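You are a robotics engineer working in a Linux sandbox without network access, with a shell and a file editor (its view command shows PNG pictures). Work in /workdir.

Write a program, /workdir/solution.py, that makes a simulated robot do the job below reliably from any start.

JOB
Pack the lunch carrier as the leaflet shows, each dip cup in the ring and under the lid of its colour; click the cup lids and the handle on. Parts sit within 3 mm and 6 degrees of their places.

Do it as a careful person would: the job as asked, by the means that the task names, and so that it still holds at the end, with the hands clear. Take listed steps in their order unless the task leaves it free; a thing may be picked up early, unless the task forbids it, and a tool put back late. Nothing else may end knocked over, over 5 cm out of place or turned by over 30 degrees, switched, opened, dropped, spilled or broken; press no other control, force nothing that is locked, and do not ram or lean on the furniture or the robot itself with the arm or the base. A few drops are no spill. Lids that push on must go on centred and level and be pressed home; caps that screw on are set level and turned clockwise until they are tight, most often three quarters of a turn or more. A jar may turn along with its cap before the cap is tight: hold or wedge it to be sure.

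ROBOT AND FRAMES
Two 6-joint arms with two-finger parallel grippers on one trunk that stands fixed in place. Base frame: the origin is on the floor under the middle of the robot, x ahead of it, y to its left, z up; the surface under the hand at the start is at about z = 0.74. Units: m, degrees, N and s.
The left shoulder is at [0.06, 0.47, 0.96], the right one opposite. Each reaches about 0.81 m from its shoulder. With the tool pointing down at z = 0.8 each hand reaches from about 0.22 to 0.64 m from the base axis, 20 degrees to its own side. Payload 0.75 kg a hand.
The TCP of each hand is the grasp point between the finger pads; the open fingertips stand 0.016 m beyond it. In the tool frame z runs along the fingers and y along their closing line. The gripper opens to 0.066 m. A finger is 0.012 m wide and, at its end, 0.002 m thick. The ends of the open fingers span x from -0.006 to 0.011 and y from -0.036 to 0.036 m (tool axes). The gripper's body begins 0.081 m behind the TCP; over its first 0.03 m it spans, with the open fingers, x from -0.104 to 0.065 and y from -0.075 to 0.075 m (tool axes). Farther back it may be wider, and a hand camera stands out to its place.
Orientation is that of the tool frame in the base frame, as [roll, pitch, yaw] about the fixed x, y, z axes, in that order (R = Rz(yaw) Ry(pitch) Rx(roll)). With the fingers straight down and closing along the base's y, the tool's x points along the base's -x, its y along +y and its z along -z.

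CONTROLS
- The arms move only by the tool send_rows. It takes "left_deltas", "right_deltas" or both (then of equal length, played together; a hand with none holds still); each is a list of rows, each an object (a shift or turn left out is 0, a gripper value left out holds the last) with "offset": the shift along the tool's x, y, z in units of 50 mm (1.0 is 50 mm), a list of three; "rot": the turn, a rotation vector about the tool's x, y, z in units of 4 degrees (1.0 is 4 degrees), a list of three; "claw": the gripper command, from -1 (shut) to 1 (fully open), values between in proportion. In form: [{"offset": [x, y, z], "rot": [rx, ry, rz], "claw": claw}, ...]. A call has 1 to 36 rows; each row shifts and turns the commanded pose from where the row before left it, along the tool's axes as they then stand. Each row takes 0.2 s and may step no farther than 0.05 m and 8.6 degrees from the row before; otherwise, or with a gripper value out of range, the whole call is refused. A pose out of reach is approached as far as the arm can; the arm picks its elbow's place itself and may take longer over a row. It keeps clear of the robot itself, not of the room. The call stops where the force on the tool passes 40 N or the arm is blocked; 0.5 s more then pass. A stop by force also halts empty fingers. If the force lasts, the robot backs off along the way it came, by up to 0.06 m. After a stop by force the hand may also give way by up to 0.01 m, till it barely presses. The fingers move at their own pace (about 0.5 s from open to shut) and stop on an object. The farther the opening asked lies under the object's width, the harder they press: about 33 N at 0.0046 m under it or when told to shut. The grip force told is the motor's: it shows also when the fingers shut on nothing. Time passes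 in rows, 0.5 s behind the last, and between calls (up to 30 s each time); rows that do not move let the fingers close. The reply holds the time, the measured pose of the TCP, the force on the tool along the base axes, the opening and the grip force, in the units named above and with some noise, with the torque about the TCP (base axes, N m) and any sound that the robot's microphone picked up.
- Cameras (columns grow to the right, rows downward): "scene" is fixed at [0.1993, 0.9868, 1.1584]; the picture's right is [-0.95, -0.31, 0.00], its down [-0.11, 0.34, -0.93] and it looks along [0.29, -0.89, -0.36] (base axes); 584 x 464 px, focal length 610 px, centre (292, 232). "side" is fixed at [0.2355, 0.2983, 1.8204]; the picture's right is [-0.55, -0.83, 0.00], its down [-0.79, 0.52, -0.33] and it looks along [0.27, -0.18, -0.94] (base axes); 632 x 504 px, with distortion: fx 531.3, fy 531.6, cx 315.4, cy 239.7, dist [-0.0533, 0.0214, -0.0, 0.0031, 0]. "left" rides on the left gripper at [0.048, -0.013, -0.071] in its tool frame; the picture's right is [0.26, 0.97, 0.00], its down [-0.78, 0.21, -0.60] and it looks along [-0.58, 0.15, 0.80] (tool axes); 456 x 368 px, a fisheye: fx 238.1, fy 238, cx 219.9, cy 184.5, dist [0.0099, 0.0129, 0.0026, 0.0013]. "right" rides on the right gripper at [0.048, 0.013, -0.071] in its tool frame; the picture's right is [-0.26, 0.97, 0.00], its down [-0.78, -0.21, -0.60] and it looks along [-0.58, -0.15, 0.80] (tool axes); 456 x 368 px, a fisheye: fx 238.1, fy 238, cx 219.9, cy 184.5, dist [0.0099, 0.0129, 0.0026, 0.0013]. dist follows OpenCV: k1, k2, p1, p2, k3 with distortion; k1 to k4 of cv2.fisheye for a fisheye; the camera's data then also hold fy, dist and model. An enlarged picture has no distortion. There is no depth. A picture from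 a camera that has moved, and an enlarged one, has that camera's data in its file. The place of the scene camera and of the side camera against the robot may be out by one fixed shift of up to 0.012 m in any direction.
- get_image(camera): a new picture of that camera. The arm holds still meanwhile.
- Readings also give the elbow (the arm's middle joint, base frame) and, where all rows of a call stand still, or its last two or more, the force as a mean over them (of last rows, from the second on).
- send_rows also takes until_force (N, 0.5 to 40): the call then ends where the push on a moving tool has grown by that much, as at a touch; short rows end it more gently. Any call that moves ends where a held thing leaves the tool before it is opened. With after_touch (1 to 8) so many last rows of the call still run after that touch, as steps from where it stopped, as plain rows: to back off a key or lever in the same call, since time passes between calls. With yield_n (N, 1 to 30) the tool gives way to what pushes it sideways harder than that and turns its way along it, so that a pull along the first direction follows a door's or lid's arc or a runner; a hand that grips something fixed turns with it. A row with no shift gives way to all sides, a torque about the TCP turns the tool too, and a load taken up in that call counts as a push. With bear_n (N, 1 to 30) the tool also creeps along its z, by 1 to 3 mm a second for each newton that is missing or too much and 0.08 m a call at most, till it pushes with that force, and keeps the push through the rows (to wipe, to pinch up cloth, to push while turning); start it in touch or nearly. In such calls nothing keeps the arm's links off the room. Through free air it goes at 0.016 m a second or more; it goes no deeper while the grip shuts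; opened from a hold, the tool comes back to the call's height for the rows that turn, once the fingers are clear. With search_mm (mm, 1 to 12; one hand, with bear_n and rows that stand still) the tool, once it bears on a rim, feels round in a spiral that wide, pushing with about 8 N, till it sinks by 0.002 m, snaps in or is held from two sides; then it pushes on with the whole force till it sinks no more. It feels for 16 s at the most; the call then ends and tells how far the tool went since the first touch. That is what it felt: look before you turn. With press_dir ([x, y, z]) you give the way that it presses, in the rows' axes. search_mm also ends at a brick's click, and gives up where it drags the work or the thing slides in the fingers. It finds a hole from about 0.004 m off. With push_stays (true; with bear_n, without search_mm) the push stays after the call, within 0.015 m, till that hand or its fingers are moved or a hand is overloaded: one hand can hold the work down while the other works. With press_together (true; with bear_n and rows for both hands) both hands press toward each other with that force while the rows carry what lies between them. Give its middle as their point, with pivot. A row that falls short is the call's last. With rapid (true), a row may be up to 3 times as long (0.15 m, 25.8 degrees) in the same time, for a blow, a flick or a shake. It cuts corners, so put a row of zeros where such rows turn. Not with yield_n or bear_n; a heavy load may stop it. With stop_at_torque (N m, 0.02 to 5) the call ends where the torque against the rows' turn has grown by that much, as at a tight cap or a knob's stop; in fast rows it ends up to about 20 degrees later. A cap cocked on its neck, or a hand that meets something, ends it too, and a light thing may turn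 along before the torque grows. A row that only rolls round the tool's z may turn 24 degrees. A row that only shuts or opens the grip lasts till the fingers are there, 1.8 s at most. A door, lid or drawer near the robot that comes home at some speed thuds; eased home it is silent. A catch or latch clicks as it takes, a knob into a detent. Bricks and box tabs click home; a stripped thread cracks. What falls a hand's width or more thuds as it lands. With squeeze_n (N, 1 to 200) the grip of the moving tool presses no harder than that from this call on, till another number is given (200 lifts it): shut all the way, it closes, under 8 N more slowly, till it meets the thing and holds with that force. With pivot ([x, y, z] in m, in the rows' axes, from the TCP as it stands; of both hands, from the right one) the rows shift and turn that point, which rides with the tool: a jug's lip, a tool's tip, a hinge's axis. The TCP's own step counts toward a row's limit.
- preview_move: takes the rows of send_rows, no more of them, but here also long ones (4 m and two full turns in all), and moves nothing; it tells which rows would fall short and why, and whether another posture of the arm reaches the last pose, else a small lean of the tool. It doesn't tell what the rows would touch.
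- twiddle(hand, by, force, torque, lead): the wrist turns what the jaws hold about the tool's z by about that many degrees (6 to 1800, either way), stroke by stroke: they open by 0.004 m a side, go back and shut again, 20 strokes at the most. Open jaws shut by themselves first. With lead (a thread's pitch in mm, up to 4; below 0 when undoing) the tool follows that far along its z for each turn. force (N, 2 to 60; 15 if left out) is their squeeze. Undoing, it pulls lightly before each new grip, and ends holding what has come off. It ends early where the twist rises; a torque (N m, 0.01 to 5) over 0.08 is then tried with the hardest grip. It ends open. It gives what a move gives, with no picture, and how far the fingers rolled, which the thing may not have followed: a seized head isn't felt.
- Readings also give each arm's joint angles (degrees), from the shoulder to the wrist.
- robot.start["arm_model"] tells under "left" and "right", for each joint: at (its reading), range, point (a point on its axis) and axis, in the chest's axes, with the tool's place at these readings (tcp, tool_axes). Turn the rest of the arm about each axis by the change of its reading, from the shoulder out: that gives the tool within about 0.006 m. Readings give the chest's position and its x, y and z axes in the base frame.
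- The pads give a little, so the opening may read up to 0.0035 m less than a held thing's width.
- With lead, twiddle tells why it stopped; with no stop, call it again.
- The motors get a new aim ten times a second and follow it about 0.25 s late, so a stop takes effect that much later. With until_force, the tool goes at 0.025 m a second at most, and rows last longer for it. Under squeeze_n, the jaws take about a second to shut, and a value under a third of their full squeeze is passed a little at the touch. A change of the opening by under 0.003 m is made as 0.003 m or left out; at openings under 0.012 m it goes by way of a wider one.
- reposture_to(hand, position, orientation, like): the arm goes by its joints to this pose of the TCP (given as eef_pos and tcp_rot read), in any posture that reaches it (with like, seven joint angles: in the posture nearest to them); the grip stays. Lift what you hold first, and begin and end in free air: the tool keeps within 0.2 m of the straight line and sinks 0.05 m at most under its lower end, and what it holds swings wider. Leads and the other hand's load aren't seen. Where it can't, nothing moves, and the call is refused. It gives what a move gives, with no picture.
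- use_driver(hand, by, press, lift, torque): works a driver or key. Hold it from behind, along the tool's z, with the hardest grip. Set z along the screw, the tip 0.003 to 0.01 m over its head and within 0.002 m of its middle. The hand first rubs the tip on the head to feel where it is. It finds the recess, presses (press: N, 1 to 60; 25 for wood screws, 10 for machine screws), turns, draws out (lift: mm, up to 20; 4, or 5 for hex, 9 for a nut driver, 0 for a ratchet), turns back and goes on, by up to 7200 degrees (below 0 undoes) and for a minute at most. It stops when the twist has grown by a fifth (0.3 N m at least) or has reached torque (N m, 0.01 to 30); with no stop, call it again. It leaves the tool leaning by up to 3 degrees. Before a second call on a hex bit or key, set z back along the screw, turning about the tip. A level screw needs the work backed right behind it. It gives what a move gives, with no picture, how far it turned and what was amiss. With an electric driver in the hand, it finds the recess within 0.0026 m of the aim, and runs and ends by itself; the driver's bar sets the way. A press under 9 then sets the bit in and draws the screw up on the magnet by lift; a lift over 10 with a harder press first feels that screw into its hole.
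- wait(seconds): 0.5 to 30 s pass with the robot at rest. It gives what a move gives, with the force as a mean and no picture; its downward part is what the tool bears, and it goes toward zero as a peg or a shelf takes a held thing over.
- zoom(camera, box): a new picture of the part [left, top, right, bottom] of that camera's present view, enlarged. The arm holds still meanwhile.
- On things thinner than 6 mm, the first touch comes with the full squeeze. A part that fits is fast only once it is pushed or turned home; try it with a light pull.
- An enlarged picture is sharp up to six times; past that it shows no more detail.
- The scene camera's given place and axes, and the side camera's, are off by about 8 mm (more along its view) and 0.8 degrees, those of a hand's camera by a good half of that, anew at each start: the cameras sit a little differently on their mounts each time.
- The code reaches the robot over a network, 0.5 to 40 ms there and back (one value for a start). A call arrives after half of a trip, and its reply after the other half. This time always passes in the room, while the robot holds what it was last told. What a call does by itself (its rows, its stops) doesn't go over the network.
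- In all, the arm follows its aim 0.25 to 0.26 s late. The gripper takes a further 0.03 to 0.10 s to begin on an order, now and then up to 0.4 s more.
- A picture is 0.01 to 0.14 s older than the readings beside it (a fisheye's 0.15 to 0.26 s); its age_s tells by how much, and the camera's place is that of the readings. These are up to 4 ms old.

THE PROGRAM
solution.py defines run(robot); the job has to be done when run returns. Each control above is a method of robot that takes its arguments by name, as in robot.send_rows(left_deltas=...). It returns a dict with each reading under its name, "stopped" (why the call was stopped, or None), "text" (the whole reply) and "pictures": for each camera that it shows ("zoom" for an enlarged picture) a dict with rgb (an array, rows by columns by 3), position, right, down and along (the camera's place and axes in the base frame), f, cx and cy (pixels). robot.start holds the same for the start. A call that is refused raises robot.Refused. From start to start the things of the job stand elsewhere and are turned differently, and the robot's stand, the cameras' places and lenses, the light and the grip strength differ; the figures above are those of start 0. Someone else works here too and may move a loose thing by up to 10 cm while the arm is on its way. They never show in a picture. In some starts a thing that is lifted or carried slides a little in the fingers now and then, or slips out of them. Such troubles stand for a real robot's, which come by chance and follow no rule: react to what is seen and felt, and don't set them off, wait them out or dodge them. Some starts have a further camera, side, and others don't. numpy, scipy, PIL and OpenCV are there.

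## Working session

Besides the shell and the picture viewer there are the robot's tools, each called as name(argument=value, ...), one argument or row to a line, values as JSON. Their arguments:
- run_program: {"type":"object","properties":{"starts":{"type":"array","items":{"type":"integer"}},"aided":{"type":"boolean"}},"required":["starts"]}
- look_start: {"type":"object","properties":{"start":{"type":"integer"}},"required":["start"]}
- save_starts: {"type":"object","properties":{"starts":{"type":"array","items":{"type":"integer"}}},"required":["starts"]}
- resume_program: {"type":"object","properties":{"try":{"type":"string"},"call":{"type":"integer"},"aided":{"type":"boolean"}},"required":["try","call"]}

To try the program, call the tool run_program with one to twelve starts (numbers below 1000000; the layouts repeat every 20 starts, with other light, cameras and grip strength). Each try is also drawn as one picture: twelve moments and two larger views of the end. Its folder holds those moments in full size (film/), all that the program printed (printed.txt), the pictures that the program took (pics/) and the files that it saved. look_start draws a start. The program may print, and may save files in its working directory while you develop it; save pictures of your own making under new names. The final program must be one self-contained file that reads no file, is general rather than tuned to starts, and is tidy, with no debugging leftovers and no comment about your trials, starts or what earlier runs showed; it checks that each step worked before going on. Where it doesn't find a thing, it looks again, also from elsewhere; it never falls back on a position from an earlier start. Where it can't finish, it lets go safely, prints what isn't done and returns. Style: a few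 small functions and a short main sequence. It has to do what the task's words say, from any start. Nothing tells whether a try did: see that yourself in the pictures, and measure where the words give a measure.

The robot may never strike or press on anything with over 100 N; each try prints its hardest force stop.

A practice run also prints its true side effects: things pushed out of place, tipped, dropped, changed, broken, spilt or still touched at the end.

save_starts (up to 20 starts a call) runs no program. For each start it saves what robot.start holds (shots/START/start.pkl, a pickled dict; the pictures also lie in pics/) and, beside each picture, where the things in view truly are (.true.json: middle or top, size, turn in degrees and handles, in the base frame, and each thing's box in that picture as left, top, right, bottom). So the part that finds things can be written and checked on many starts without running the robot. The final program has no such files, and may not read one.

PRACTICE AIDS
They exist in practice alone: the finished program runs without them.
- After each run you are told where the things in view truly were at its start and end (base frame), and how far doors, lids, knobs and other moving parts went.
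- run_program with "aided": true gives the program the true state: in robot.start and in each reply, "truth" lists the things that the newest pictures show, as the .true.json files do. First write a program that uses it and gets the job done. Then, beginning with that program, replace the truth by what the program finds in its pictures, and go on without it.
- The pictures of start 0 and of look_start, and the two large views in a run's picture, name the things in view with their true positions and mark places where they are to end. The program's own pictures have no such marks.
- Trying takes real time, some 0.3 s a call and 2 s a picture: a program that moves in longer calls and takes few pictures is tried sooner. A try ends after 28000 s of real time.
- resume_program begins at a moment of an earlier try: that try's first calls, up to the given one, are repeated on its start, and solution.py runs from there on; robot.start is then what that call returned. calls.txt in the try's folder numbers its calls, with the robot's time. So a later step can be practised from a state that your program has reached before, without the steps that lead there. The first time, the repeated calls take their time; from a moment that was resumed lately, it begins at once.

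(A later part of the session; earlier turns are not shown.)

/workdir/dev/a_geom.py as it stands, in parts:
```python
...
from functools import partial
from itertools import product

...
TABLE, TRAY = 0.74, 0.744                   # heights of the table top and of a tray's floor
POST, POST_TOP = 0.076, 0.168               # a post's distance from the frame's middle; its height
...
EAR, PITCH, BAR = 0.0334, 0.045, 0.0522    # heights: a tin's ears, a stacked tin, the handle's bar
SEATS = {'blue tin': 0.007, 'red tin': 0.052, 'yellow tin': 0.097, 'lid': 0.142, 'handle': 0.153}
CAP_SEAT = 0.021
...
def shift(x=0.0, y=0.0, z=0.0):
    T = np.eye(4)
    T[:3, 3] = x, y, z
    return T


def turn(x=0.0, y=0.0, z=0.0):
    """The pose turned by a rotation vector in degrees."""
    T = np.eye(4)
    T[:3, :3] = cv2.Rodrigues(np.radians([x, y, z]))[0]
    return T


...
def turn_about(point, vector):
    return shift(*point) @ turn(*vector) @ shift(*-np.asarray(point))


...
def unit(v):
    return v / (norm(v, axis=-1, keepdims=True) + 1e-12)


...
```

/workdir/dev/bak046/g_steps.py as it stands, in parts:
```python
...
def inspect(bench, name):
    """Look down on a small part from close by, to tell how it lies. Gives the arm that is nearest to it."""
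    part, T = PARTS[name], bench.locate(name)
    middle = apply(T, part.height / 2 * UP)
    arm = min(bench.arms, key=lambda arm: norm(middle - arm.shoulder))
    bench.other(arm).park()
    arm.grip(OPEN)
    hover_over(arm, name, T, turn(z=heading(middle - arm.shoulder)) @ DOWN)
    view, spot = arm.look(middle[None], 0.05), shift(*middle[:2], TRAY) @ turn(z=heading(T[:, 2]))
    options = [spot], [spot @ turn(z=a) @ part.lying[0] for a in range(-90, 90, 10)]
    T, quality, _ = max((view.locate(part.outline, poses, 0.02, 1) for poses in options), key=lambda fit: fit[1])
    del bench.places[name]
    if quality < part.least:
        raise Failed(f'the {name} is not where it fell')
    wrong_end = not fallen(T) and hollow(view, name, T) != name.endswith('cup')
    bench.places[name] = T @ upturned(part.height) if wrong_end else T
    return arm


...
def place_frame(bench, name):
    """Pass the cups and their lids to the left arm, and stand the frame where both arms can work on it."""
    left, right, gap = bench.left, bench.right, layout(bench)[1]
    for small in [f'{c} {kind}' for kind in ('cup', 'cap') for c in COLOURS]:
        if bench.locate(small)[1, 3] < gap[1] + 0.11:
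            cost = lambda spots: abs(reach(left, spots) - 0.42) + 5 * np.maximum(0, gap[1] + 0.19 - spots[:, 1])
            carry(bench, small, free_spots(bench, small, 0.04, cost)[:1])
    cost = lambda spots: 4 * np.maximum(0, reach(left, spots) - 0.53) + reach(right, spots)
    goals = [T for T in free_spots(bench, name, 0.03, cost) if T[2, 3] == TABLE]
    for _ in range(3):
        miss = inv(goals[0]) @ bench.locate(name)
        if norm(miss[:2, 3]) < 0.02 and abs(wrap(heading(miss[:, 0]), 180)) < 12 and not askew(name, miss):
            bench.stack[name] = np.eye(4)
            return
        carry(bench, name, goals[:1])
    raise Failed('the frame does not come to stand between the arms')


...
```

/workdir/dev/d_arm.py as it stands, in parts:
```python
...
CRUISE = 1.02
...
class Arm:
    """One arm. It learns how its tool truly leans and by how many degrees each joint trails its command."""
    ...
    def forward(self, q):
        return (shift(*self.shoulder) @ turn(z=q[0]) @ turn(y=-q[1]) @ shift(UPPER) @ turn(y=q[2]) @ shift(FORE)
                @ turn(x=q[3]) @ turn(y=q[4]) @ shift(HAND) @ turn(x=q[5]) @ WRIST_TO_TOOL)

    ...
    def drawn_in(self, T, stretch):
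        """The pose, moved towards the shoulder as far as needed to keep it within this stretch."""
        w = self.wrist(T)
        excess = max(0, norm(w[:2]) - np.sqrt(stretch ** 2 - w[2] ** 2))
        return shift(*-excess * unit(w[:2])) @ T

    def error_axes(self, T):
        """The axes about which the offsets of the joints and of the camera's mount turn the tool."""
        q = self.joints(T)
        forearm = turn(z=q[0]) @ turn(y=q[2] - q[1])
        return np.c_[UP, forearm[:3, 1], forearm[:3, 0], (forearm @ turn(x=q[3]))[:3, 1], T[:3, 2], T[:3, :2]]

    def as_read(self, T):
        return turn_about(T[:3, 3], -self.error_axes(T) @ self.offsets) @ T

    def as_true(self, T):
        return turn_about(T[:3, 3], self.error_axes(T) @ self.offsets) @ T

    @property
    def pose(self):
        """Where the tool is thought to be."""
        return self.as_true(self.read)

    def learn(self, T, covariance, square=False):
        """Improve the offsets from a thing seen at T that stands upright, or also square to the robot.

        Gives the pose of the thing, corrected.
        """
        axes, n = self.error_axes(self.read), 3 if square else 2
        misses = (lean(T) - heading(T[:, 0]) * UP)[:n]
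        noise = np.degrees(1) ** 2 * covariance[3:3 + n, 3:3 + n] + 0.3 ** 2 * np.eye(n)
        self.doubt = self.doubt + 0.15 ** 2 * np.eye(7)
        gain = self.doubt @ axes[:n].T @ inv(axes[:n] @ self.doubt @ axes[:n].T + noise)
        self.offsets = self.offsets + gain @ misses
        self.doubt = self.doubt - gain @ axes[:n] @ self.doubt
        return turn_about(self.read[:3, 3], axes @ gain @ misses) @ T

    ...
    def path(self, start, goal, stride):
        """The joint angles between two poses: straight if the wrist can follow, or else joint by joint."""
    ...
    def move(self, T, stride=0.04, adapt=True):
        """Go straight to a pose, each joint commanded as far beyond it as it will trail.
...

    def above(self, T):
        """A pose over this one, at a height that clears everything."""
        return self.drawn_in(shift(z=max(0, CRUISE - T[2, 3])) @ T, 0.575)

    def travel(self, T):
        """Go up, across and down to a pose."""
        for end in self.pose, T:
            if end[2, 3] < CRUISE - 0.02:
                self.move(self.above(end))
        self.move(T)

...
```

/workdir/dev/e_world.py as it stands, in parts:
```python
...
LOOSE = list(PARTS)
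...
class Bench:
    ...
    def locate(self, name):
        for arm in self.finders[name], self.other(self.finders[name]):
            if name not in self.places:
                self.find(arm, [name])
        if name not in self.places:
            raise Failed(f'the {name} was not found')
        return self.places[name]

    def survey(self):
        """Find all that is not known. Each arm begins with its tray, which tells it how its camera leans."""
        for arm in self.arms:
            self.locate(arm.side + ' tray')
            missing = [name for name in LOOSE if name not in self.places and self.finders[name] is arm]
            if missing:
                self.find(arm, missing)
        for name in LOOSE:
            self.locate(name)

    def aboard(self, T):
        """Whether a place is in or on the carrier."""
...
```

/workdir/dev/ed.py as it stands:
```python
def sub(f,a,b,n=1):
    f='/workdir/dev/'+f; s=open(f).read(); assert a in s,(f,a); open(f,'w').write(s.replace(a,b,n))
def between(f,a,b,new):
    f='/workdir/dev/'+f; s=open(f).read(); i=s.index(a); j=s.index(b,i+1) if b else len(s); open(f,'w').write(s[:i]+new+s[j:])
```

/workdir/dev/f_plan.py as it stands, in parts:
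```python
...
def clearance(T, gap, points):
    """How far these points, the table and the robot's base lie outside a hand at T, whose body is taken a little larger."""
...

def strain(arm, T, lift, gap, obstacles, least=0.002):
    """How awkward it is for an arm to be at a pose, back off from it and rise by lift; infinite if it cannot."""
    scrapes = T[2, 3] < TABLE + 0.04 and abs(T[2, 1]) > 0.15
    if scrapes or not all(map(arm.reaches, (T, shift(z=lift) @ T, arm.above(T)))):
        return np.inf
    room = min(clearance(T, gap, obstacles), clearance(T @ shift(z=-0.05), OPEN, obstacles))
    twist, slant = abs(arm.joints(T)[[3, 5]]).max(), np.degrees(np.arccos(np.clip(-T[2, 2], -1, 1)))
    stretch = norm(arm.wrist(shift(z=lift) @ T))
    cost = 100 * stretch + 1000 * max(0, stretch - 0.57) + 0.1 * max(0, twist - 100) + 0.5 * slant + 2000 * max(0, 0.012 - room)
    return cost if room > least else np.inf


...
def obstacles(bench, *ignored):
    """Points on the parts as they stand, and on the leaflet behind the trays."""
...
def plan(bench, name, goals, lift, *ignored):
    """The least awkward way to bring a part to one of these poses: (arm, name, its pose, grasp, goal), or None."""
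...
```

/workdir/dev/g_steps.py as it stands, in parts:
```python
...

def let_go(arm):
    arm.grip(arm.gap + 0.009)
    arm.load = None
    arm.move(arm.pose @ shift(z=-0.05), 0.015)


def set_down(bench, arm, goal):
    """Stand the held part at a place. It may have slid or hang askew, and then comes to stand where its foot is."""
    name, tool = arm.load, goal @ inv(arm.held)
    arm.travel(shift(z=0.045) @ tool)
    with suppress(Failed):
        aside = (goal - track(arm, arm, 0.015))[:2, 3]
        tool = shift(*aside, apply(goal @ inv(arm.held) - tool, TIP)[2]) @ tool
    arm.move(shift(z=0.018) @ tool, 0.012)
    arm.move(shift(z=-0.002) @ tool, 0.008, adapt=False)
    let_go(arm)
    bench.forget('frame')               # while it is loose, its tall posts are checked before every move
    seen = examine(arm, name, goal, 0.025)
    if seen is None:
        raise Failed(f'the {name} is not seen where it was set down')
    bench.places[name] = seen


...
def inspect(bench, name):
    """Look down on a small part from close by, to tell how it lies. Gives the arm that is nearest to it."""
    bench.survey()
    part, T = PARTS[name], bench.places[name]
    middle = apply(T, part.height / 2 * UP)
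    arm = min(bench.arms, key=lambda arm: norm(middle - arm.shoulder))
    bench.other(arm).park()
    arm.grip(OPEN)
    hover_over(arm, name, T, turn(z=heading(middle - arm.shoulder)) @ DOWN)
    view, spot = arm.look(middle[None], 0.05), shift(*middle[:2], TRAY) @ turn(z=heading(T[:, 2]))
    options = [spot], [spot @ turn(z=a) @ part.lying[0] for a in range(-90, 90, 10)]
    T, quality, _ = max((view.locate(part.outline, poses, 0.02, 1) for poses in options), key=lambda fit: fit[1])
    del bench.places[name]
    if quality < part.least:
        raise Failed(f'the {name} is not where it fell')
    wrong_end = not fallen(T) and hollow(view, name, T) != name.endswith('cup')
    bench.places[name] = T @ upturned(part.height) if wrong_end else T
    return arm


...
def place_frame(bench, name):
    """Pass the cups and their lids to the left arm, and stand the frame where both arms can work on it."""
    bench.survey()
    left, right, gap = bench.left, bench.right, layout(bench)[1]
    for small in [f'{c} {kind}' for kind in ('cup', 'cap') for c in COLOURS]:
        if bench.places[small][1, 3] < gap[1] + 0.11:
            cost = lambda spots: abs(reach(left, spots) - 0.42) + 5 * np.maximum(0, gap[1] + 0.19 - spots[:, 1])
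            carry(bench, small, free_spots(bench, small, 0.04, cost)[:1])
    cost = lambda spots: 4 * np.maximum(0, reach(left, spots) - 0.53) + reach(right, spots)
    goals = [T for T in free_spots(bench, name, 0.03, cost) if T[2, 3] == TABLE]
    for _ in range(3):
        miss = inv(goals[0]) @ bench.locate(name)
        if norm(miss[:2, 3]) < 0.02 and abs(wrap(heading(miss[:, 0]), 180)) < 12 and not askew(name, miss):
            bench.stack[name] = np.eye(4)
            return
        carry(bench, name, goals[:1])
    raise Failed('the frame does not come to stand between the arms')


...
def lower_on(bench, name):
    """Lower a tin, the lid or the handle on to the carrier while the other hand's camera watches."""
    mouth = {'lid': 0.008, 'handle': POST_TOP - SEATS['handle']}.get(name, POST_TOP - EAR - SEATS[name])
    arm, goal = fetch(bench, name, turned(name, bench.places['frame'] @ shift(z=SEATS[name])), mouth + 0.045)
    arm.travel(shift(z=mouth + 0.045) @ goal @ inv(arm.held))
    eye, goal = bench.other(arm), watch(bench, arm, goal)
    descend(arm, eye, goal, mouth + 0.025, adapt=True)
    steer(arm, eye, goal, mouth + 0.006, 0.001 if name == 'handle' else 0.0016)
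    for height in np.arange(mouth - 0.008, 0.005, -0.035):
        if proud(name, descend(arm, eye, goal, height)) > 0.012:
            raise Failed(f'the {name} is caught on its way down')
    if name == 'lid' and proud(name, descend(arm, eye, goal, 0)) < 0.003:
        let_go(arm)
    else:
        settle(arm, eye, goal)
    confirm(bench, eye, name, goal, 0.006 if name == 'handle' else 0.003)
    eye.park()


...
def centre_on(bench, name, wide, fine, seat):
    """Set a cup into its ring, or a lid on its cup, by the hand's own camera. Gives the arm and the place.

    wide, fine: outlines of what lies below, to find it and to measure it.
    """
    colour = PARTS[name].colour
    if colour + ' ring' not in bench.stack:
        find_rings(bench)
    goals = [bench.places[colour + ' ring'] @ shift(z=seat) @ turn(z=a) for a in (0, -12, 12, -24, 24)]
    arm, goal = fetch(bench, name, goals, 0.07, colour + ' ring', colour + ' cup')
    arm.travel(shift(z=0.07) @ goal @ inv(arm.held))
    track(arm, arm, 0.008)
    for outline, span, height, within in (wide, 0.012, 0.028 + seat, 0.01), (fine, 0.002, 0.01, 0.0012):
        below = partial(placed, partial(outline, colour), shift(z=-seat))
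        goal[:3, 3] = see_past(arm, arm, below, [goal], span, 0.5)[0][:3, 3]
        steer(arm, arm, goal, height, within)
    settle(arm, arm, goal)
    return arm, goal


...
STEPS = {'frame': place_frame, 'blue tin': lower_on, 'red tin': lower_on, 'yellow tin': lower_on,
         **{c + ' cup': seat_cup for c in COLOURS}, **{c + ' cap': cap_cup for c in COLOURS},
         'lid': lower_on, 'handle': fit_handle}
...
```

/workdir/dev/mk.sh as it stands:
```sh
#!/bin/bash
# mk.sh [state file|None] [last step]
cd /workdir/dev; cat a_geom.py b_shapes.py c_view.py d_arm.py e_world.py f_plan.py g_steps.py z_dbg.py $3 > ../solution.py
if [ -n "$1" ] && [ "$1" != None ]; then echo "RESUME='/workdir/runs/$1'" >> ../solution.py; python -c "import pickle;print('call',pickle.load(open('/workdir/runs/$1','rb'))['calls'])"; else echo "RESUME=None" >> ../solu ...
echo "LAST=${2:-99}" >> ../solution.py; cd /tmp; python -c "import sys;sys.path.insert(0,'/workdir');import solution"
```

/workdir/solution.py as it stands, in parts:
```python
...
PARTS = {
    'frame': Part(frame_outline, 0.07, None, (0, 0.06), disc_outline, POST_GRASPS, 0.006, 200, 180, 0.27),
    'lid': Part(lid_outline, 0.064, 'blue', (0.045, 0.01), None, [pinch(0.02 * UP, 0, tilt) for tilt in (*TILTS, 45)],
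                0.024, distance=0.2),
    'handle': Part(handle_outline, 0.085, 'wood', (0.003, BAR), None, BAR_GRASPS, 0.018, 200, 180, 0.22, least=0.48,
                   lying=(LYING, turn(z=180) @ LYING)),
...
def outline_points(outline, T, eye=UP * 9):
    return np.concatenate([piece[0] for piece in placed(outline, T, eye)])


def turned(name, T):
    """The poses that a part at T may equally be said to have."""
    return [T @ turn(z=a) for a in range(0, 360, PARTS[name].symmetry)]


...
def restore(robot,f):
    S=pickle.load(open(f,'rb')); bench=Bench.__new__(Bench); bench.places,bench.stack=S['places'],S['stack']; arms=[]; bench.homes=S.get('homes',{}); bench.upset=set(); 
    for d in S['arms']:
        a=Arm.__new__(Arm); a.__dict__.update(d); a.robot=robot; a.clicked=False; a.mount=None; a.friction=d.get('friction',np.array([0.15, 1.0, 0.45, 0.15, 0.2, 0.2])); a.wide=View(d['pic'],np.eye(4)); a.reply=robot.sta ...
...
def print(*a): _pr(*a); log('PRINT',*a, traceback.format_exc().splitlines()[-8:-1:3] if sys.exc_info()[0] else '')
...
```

```bash
cd /workdir/dev; cp bak047/d_arm.py .; python - <<'E'
from ed import *
between('d_arm.py','''    @property
    def pose(self):''','    def learn(','''    def as_true(self, T):
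        return turn_about(T[:3, 3], self.error_axes(T) @ self.offsets) @ T

    @property
    def pose(self):
        """Where the tool is thought to be."""
        return self.as_true(self.read)

''')
between('d_arm.py','    def above(self','    def travel(','''    def raised(self, T, rise):
        return self.drawn_in(shift(z=rise) @ T, 0.575)

    def above(self, T):
        """A pose over this one, at a height that clears everything."""
        return self.raised(T, max(0, CRUISE - T[2, 3]))

''')
sub('g_steps.py','''def let_go(arm):''','''def convey(bench, arm, goal):
    """Carry the held part to a pose of the tool, only as high as the things on its way demand, lest it fall far."""
    free, z = partial(passes, arm, obstacles(bench)), arm.pose[2, 3]
    while True:
        level = arm.raised(goal, z - goal[2, 3])
        way = [arm.as_true(arm.forward(q)) for q in arm.path(arm.as_read(level), 0.04)]
        clear = len([*takewhile(free, way)])
        if clear == len(way) or z >= CRUISE:
            break
        here = way[clear - 1] if clear > 3 else way[0]
        if clear > 3:
            arm.move(here, 0.03)
        rises = np.arange(0.02, CRUISE - z, 0.01)
        rise = next((r for r in rises if all(free(arm.raised(T, r)) for T in way[clear:clear + 5])), CRUISE - z + 0.001)
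        z += rise
        arm.move(arm.raised(here, z - here[2, 3]), 0.03)
    arm.move(level, 0.03)
    arm.move(goal, 0.03)


def let_go(arm):''')
sub('f_plan.py','''def strain(''','''def passes(arm, points, T):
    """Whether a hand at T and the part that it holds keep well clear of these points."""
    part = PARTS[arm.load]
    load = outline_points(part.outline, T @ arm.held)
    below = points[norm(points - load.mean(0), axis=1, keepdims=False) < 9]
    below = points[norm((points - load.mean(0))[:, :2], axis=1) < part.radius + 0.045, 2]
    return load[:, 2].min() > below.max(initial=TRAY) + 0.035 and clearance(T, arm.gap, points) > 0.03


def strain(''')
sub('f_plan.py',"    below = points[norm(points - load.mean(0), axis=1, keepdims=False) < 9]\n","")
sub('a_geom.py',"from itertools import product","from itertools import product, takewhile")
sub('g_steps.py',"arm.travel(shift(z=0.045) @ tool)","convey(bench, arm, shift(z=0.045) @ tool)")
sub('g_steps.py',"arm.travel(shift(z=mouth + 0.045) @ goal @ inv(arm.held))","convey(bench, arm, shift(z=mouth + 0.045) @ goal @ inv(arm.held))")
sub('g_steps.py',"arm.travel(shift(z=0.07) @ goal @ inv(arm.held))","convey(bench, arm, shift(z=0.07) @ goal @ inv(arm.held))")
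E
./mk.sh; cat > /tmp/p2.py <<'E'
import sys,pickle,glob; sys.path.insert(0,'/workdir')
import os; os.chdir('/tmp')
import solution as S
from solution import *
S.log=lambda *a:None
class R: start={}; Refused=Exception
out=[]
def fake(self,T,stride=0.04,adapt=True):
    P=self.path(self.as_read(T),stride); W=[self.as_true(self.forward(q)) for q in P]
    d=norm(W[-1][:3,3]-W[0][:3,3]); dev=max(norm(np.cross(w[:3,3]-W[0][:3,3],unit(W[-1][:3,3]-W[0][:3,3]))) for w in W)
    tilt=max(np.degrees(np.arccos(np.clip((w@self.held)[2,2],-1,1))) for w in W)
    room=min(clearance(w,self.gap,PTS) for w in W)
    h=(outline_points(PARTS[self.load].outline,T@self.held)[:,2].min()-TABLE)*100
    out.append(f"{norm((W[-1]-W[0])[:2,3])*100:.0f}@{h:.0f}"+(f" DEV{dev*1e3:.0f}" if dev>.01 else '')+(f" TILT{tilt:.0f}" if tilt>3 and self.load!='handle' else '')+(f" ROOM{room*1e3:.0f}" if room<.02 and len(out)>0 else ''))
    self.read=self.as_read(T)
Arm.move=fake
names=list(STEPS)
for run in sorted(glob.glob('/workdir/runs/'+sys.argv[1]+'*')):
    print(run[14:])
    for k,name in enumerate(names,1):
        if not os.path.exists(f'{run}/state{k}.pkl') or name[-3:] in('cup','cap') and name[:3]!='red': continue
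        bench,_=restore(R,f'{run}/state{k}.pkl')
        if name=='frame':
            if not os.path.exists(f'{run}/state2.pkl'): continue
            b2,_=restore(R,f'{run}/state2.pkl'); goals=turned(name,b2.places['frame']); lift=.045; F=bench.places['frame']; bench=b2; bench.places['frame']=F; ign=()
        elif name in SEATS:
            lift={'lid': 0.008, 'handle': POST_TOP - SEATS['handle']}.get(name, POST_TOP - EAR - SEATS[name])+.045; goals=turned(name, bench.places['frame'] @ shift(z=SEATS[name])); ign=()
        else:
            b2,_=restore(R,f'{run}/state6.pkl') if os.path.exists(f'{run}/state6.pkl') else (None,0)
            if not b2: continue
            goals=[b2.places['red ring']@shift(z=CAP_SEAT*(name[-3:]=='cap'))@turn(z=a) for a in (0,-12,12,-24,24)]; lift=.07; ign=('red ring','red cup')
        w=plan(bench,name,goals,lift,*ign)
        if not w: print('  ',name,'relay'); continue
        arm,_,T,grasp,goal=w; del bench.places[name]; arm.load=name; arm.held=inv(grasp); arm.read=arm.as_read(shift(z=.03)@T@grasp); out.clear(); PTS=obstacles(bench)
        t=time.process_time(); convey(bench,arm,shift(z=lift)@goal@grasp)
        print('  ',name,arm.side[0],f'{time.process_time()-t:.1f}s',' | '.join(out))
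E
OMP_NUM_THREADS=1 python /tmp/p2.py 047 2>&1 | head -120
```

```text
047_start72
Traceback (most recent call last):
  File "/tmp/p2.py", line 25, in <module>
    b2,_=restore(R,f'{run}/state2.pkl'); goals=turned(name,b2.places['frame']); lift=.045; F=bench.places['frame']; bench=b2; bench.places['frame']=F; ign=()
                                                           ~~~~~~~~~^^^^^^^^^
KeyError: 'frame'
```

```bash
cd /workdir/dev; sed -i "s/if not os.path.exists(f'{run}\/state{k}.pkl')/if '72' in run or not os.path.exists(f'{run}\/state{k+1}.pkl') or '82' in run/" /tmp/p2.py; OMP_NUM_THREADS=1 python /tmp/p2.py 047 2>&1 | head -120
```

```text
047_start72
047_start73
   frame l 0.1s 0@6 | 7@6 | 0@5
   blue tin l 0.3s 0@9 | 20@9 | 0@21 | 11@21 | 0@19
   red tin l 0.5s 0@6 | 6@6 | 0@8 | 13@8 | 0@21 | 16@21 | 0@18
   yellow tin l 0.4s 1@14 | 5@14 | 0@21 | 8@21 | 0@18
   red cup l 0.3s 0@5 | 12@5 | 0@18 | 10@18 | 0@20 | 13@20 | 0@18
   red cap l 0.4s 0@5 | 6@5 | 0@9 | 6@9 | 0@18 | 12@18 | 0@20 | 5@20 | 0@20
   lid r 0.2s 0@6 | 11@6 | 0@21 | 18@21 | 0@20
   handle r 0.4s 0@7 | 2@5 | 0@8 | 11@7 | 0@22 | 19@21 | 0@21
047_start74
   frame l 0.1s 0@6 | 17@6 | 0@5
   blue tin l 0.3s 0@7 | 23@7 | 0@21 | 13@21 | 0@18
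   red tin l 0.4s 0@7 | 21@7 | 0@21 | 21@21 | 0@19
   yellow tin l 0.5s 0@12 | 4@12 | 0@14 | 10@14 | 0@21 | 11@21 | 0@19
   red cup l 0.3s 0@7 | 21@7 | 0@21 | 17@21 | 0@17
   red cap l 0.4s 0@5 | 6@5 | 0@8 | 5@8 | 0@18 | 12@18 | 0@20 | 5@20 | 0@19
   lid r 0.2s 0@6 | 11@6 | 0@21 | 19@21 | 0@20
   handle r 0.4s 0@6 | 5@5 | 0@21 | 12@19 | 0@22 | 14@21 | 0@21
047_start75
   frame l 0.1s 0@6 | 11@6 | 0@5
   blue tin l 0.2s 0@9 | 18@9 | 0@21 | 11@21 | 0@19
   red tin l 0.3s 0@7 | 15@7 | 0@21 | 17@21 | 0@19
   yellow tin r 0.3s 0@6 | 3@6 | 0@21 | 11@21 | 1@19
   red cup l 0.3s 0@7 | 16@7 | 0@20 | 20@20 | 0@18
   red cap l 0.2s 0@18 | 21@18 | 0@20 | 4@20 | 0@20
   lid r 0.2s 0@6 | 11@6 | 0@21 | 18@21 | 0@20
   handle r 0.8s 0@6 | 7@5 | 0@9 | 10@8 | 0@21 | 6@20 | 0@22 | 6@21 | 2@23 | 11@22 | 0@21
047_start76
   frame l 0.2s 0@6 | 15@6 | 0@5
   blue tin l 0.3s 0@9 | 19@9 | 0@21 | 12@21 | 0@19
   red tin l 0.3s 0@7 | 18@7 | 0@21 | 16@21 | 0@19
   yellow tin r 0.7s 0@14 | 6@14 | 0@21 | 14@21 | 0@19
   red cup l 0.3s 0@7 | 16@7 | 0@20 | 20@20 | 0@17
   red cap l 0.2s 0@18 | 22@18 | 0@20 | 5@20 | 0@19
   lid r 0.2s 0@6 | 11@6 | 0@21 | 18@21 | 0@20
   handle r 0.3s 0@5 | 14@5 | 0@21 | 22@21 | 0@21
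047_start77
   frame l 0.1s 0@6 | 29@6 | 0@5
   blue tin l 0.3s 0@9 | 18@9 | 0@21 | 11@21 | 0@19
   red tin l 0.3s 0@7 | 16@7 | 0@21 | 16@21 | 0@18
   yellow tin r 0.4s 0@6 | 2@6 | 0@14 | 4@14 | 0@21 | 7@21 | 1@18
   red cup l 0.3s 0@7 | 11@7 | 0@20 | 24@20 | 0@17
   red cap l 0.2s 0@18 | 19@18 | 0@20 | 5@20 | 0@20
   lid r 0.2s 0@6 | 11@6 | 0@21 | 18@21 | 0@20
   handle r 0.3s 0@5 | 14@5 | 0@21 | 22@21 | 0@21
047_start78
   frame l 0.2s 0@6 | 18@6 | 0@5
   blue tin l 0.4s 0@9 | 0@11 | 19@11 | 0@21 | 11@21 | 0@18
   red tin l 0.3s 0@7 | 16@7 | 0@21 | 16@21 | 0@18
   yellow tin r 0.5s 0@10 | 3@10 | 0@21 | 12@21 | 0@19
   red cup l 0.3s 0@8 | 16@8 | 0@20 | 20@20 | 0@17
   red cap l 0.3s 0@18 | 22@18 | 0@20 | 5@20 | 0@19
   lid r 0.2s 0@8 | 10@8 | 0@21 | 18@21 | 0@20
   handle r 0.3s 0@5 | 17@5 | 0@21 | 21@21 | 0@21
047_start79
   frame l 0.1s 0@6 | 19@6 | 0@6
   blue tin l 0.3s 0@9 | 19@9 | 0@21 | 12@21 | 0@19
   red tin l 0.4s 0@7 | 18@7 | 0@21 | 15@21 | 0@18
   yellow tin l 0.4s 0@8 | 5@8 | 0@14 | 8@14 | 0@21 | 8@21 | 0@18
   red cup l 0.2s 0@7 | 11@7 | 0@20 | 19@20 | 0@18
   red cap l 0.3s 0@18 | 13@18 | 0@20 | 5@20 | 0@20
   lid l 0.3s 0@6 | 5@6 TILT6 | 0@9 TILT6 | 0@20 TILT6 | 25@21 TILT6 | 0@20
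   handle r 0.4s 0@6 | 10@5 | 0@23 | 20@21 | 0@21
047_start80
   frame l 0.2s 0@6 | 3@6 | 0@10 | 19@10 | 0@5
   blue tin l 0.3s 0@9 | 19@9 | 0@21 | 12@21 | 0@19
   red tin l 0.3s 0@7 | 18@7 | 0@21 | 16@21 | 0@18
   yellow tin l 0.3s 2@14 | 2@14 | 0@21 | 6@21 | 0@19
   red cup l 0.3s 0@5 | 9@5 | 0@18 | 8@18 | 0@20 | 9@20 | 0@17
   red cap l 0.2s 0@10 | 11@10 | 0@20 | 11@20 | 0@19
   lid r 0.3s 0@10 | 10@10 | 0@21 | 17@21 | 0@20
   handle r 0.3s 0@5 | 14@5 | 0@21 | 22@21 | 0@21
047_start81
   frame l 0.2s 0@6 | 11@6 | 0@9 | 8@9 | 0@5
   blue tin l 0.3s 0@9 | 19@9 | 0@21 | 11@21 | 0@18
   red tin l 0.4s 0@7 | 17@7 | 0@21 | 17@21 | 0@18
   yellow tin r 0.3s 0@14 | 3@14 | 0@21 | 6@21 | 0@18
   red cup l 0.3s 0@7 | 20@7 | 0@20 | 20@20 | 0@17
   red cap l 0.3s 0@18 | 21@18 | 0@20 | 5@20 | 0@19
   lid r 0.2s 0@6 | 11@6 | 0@21 | 18@21 | 0@20
   handle r 0.8s 0@6 | 9@5 | 0@9 | 7@7 | 0@19 | 3@19 | 0@23 | 8@19 | 0@24 | 16@23 | 0@21
047_start82
047_start83
   frame l 0.1s 0@6 | 15@6 | 0@5
   blue tin l 0.3s 0@9 | 19@9 | 0@21 | 11@21 | 0@19
   red tin l 0.3s 0@7 | 16@7 | 0@21 | 16@21 | 0@18
   yellow tin r 0.4s 0@6 | 3@6 | 0@14 | 5@14 | 0@21 | 7@21 | 1@18
   red cup l 0.1s 0@7 | 11@7 | 0@20 | 19@20 | 0@18
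   red cap l 0.4s 0@8 | 3@8 | 0@11 | 5@11 | 0@18 | 8@18 TILT3 | 0@21 | 4@21 | 0@20
   lid r 0.3s 0@21 | 28@21 | 0@20
   handle r 0.3s 0@5 | 17@5 | 0@21 | 21@21 | 0@21
```

```bash
cd /workdir/dev; python - <<'E'
from ed import *
sub('e_world.py',"""        for name in LOOSE:
            self.locate(name)
""","""        for name in LOOSE:
            if not PARTS[name].height:      # a small part may lie hidden till its turn comes
                self.locate(name)
""")
sub('g_steps.py',"if bench.places[small][1, 3]","if bench.locate(small)[1, 3]")
sub('g_steps.py',"part, T = PARTS[name], bench.places[name]\n    middle","part, T = PARTS[name], bench.locate(name)\n    middle")
E
./mk.sh
```

```text
(no output)
```

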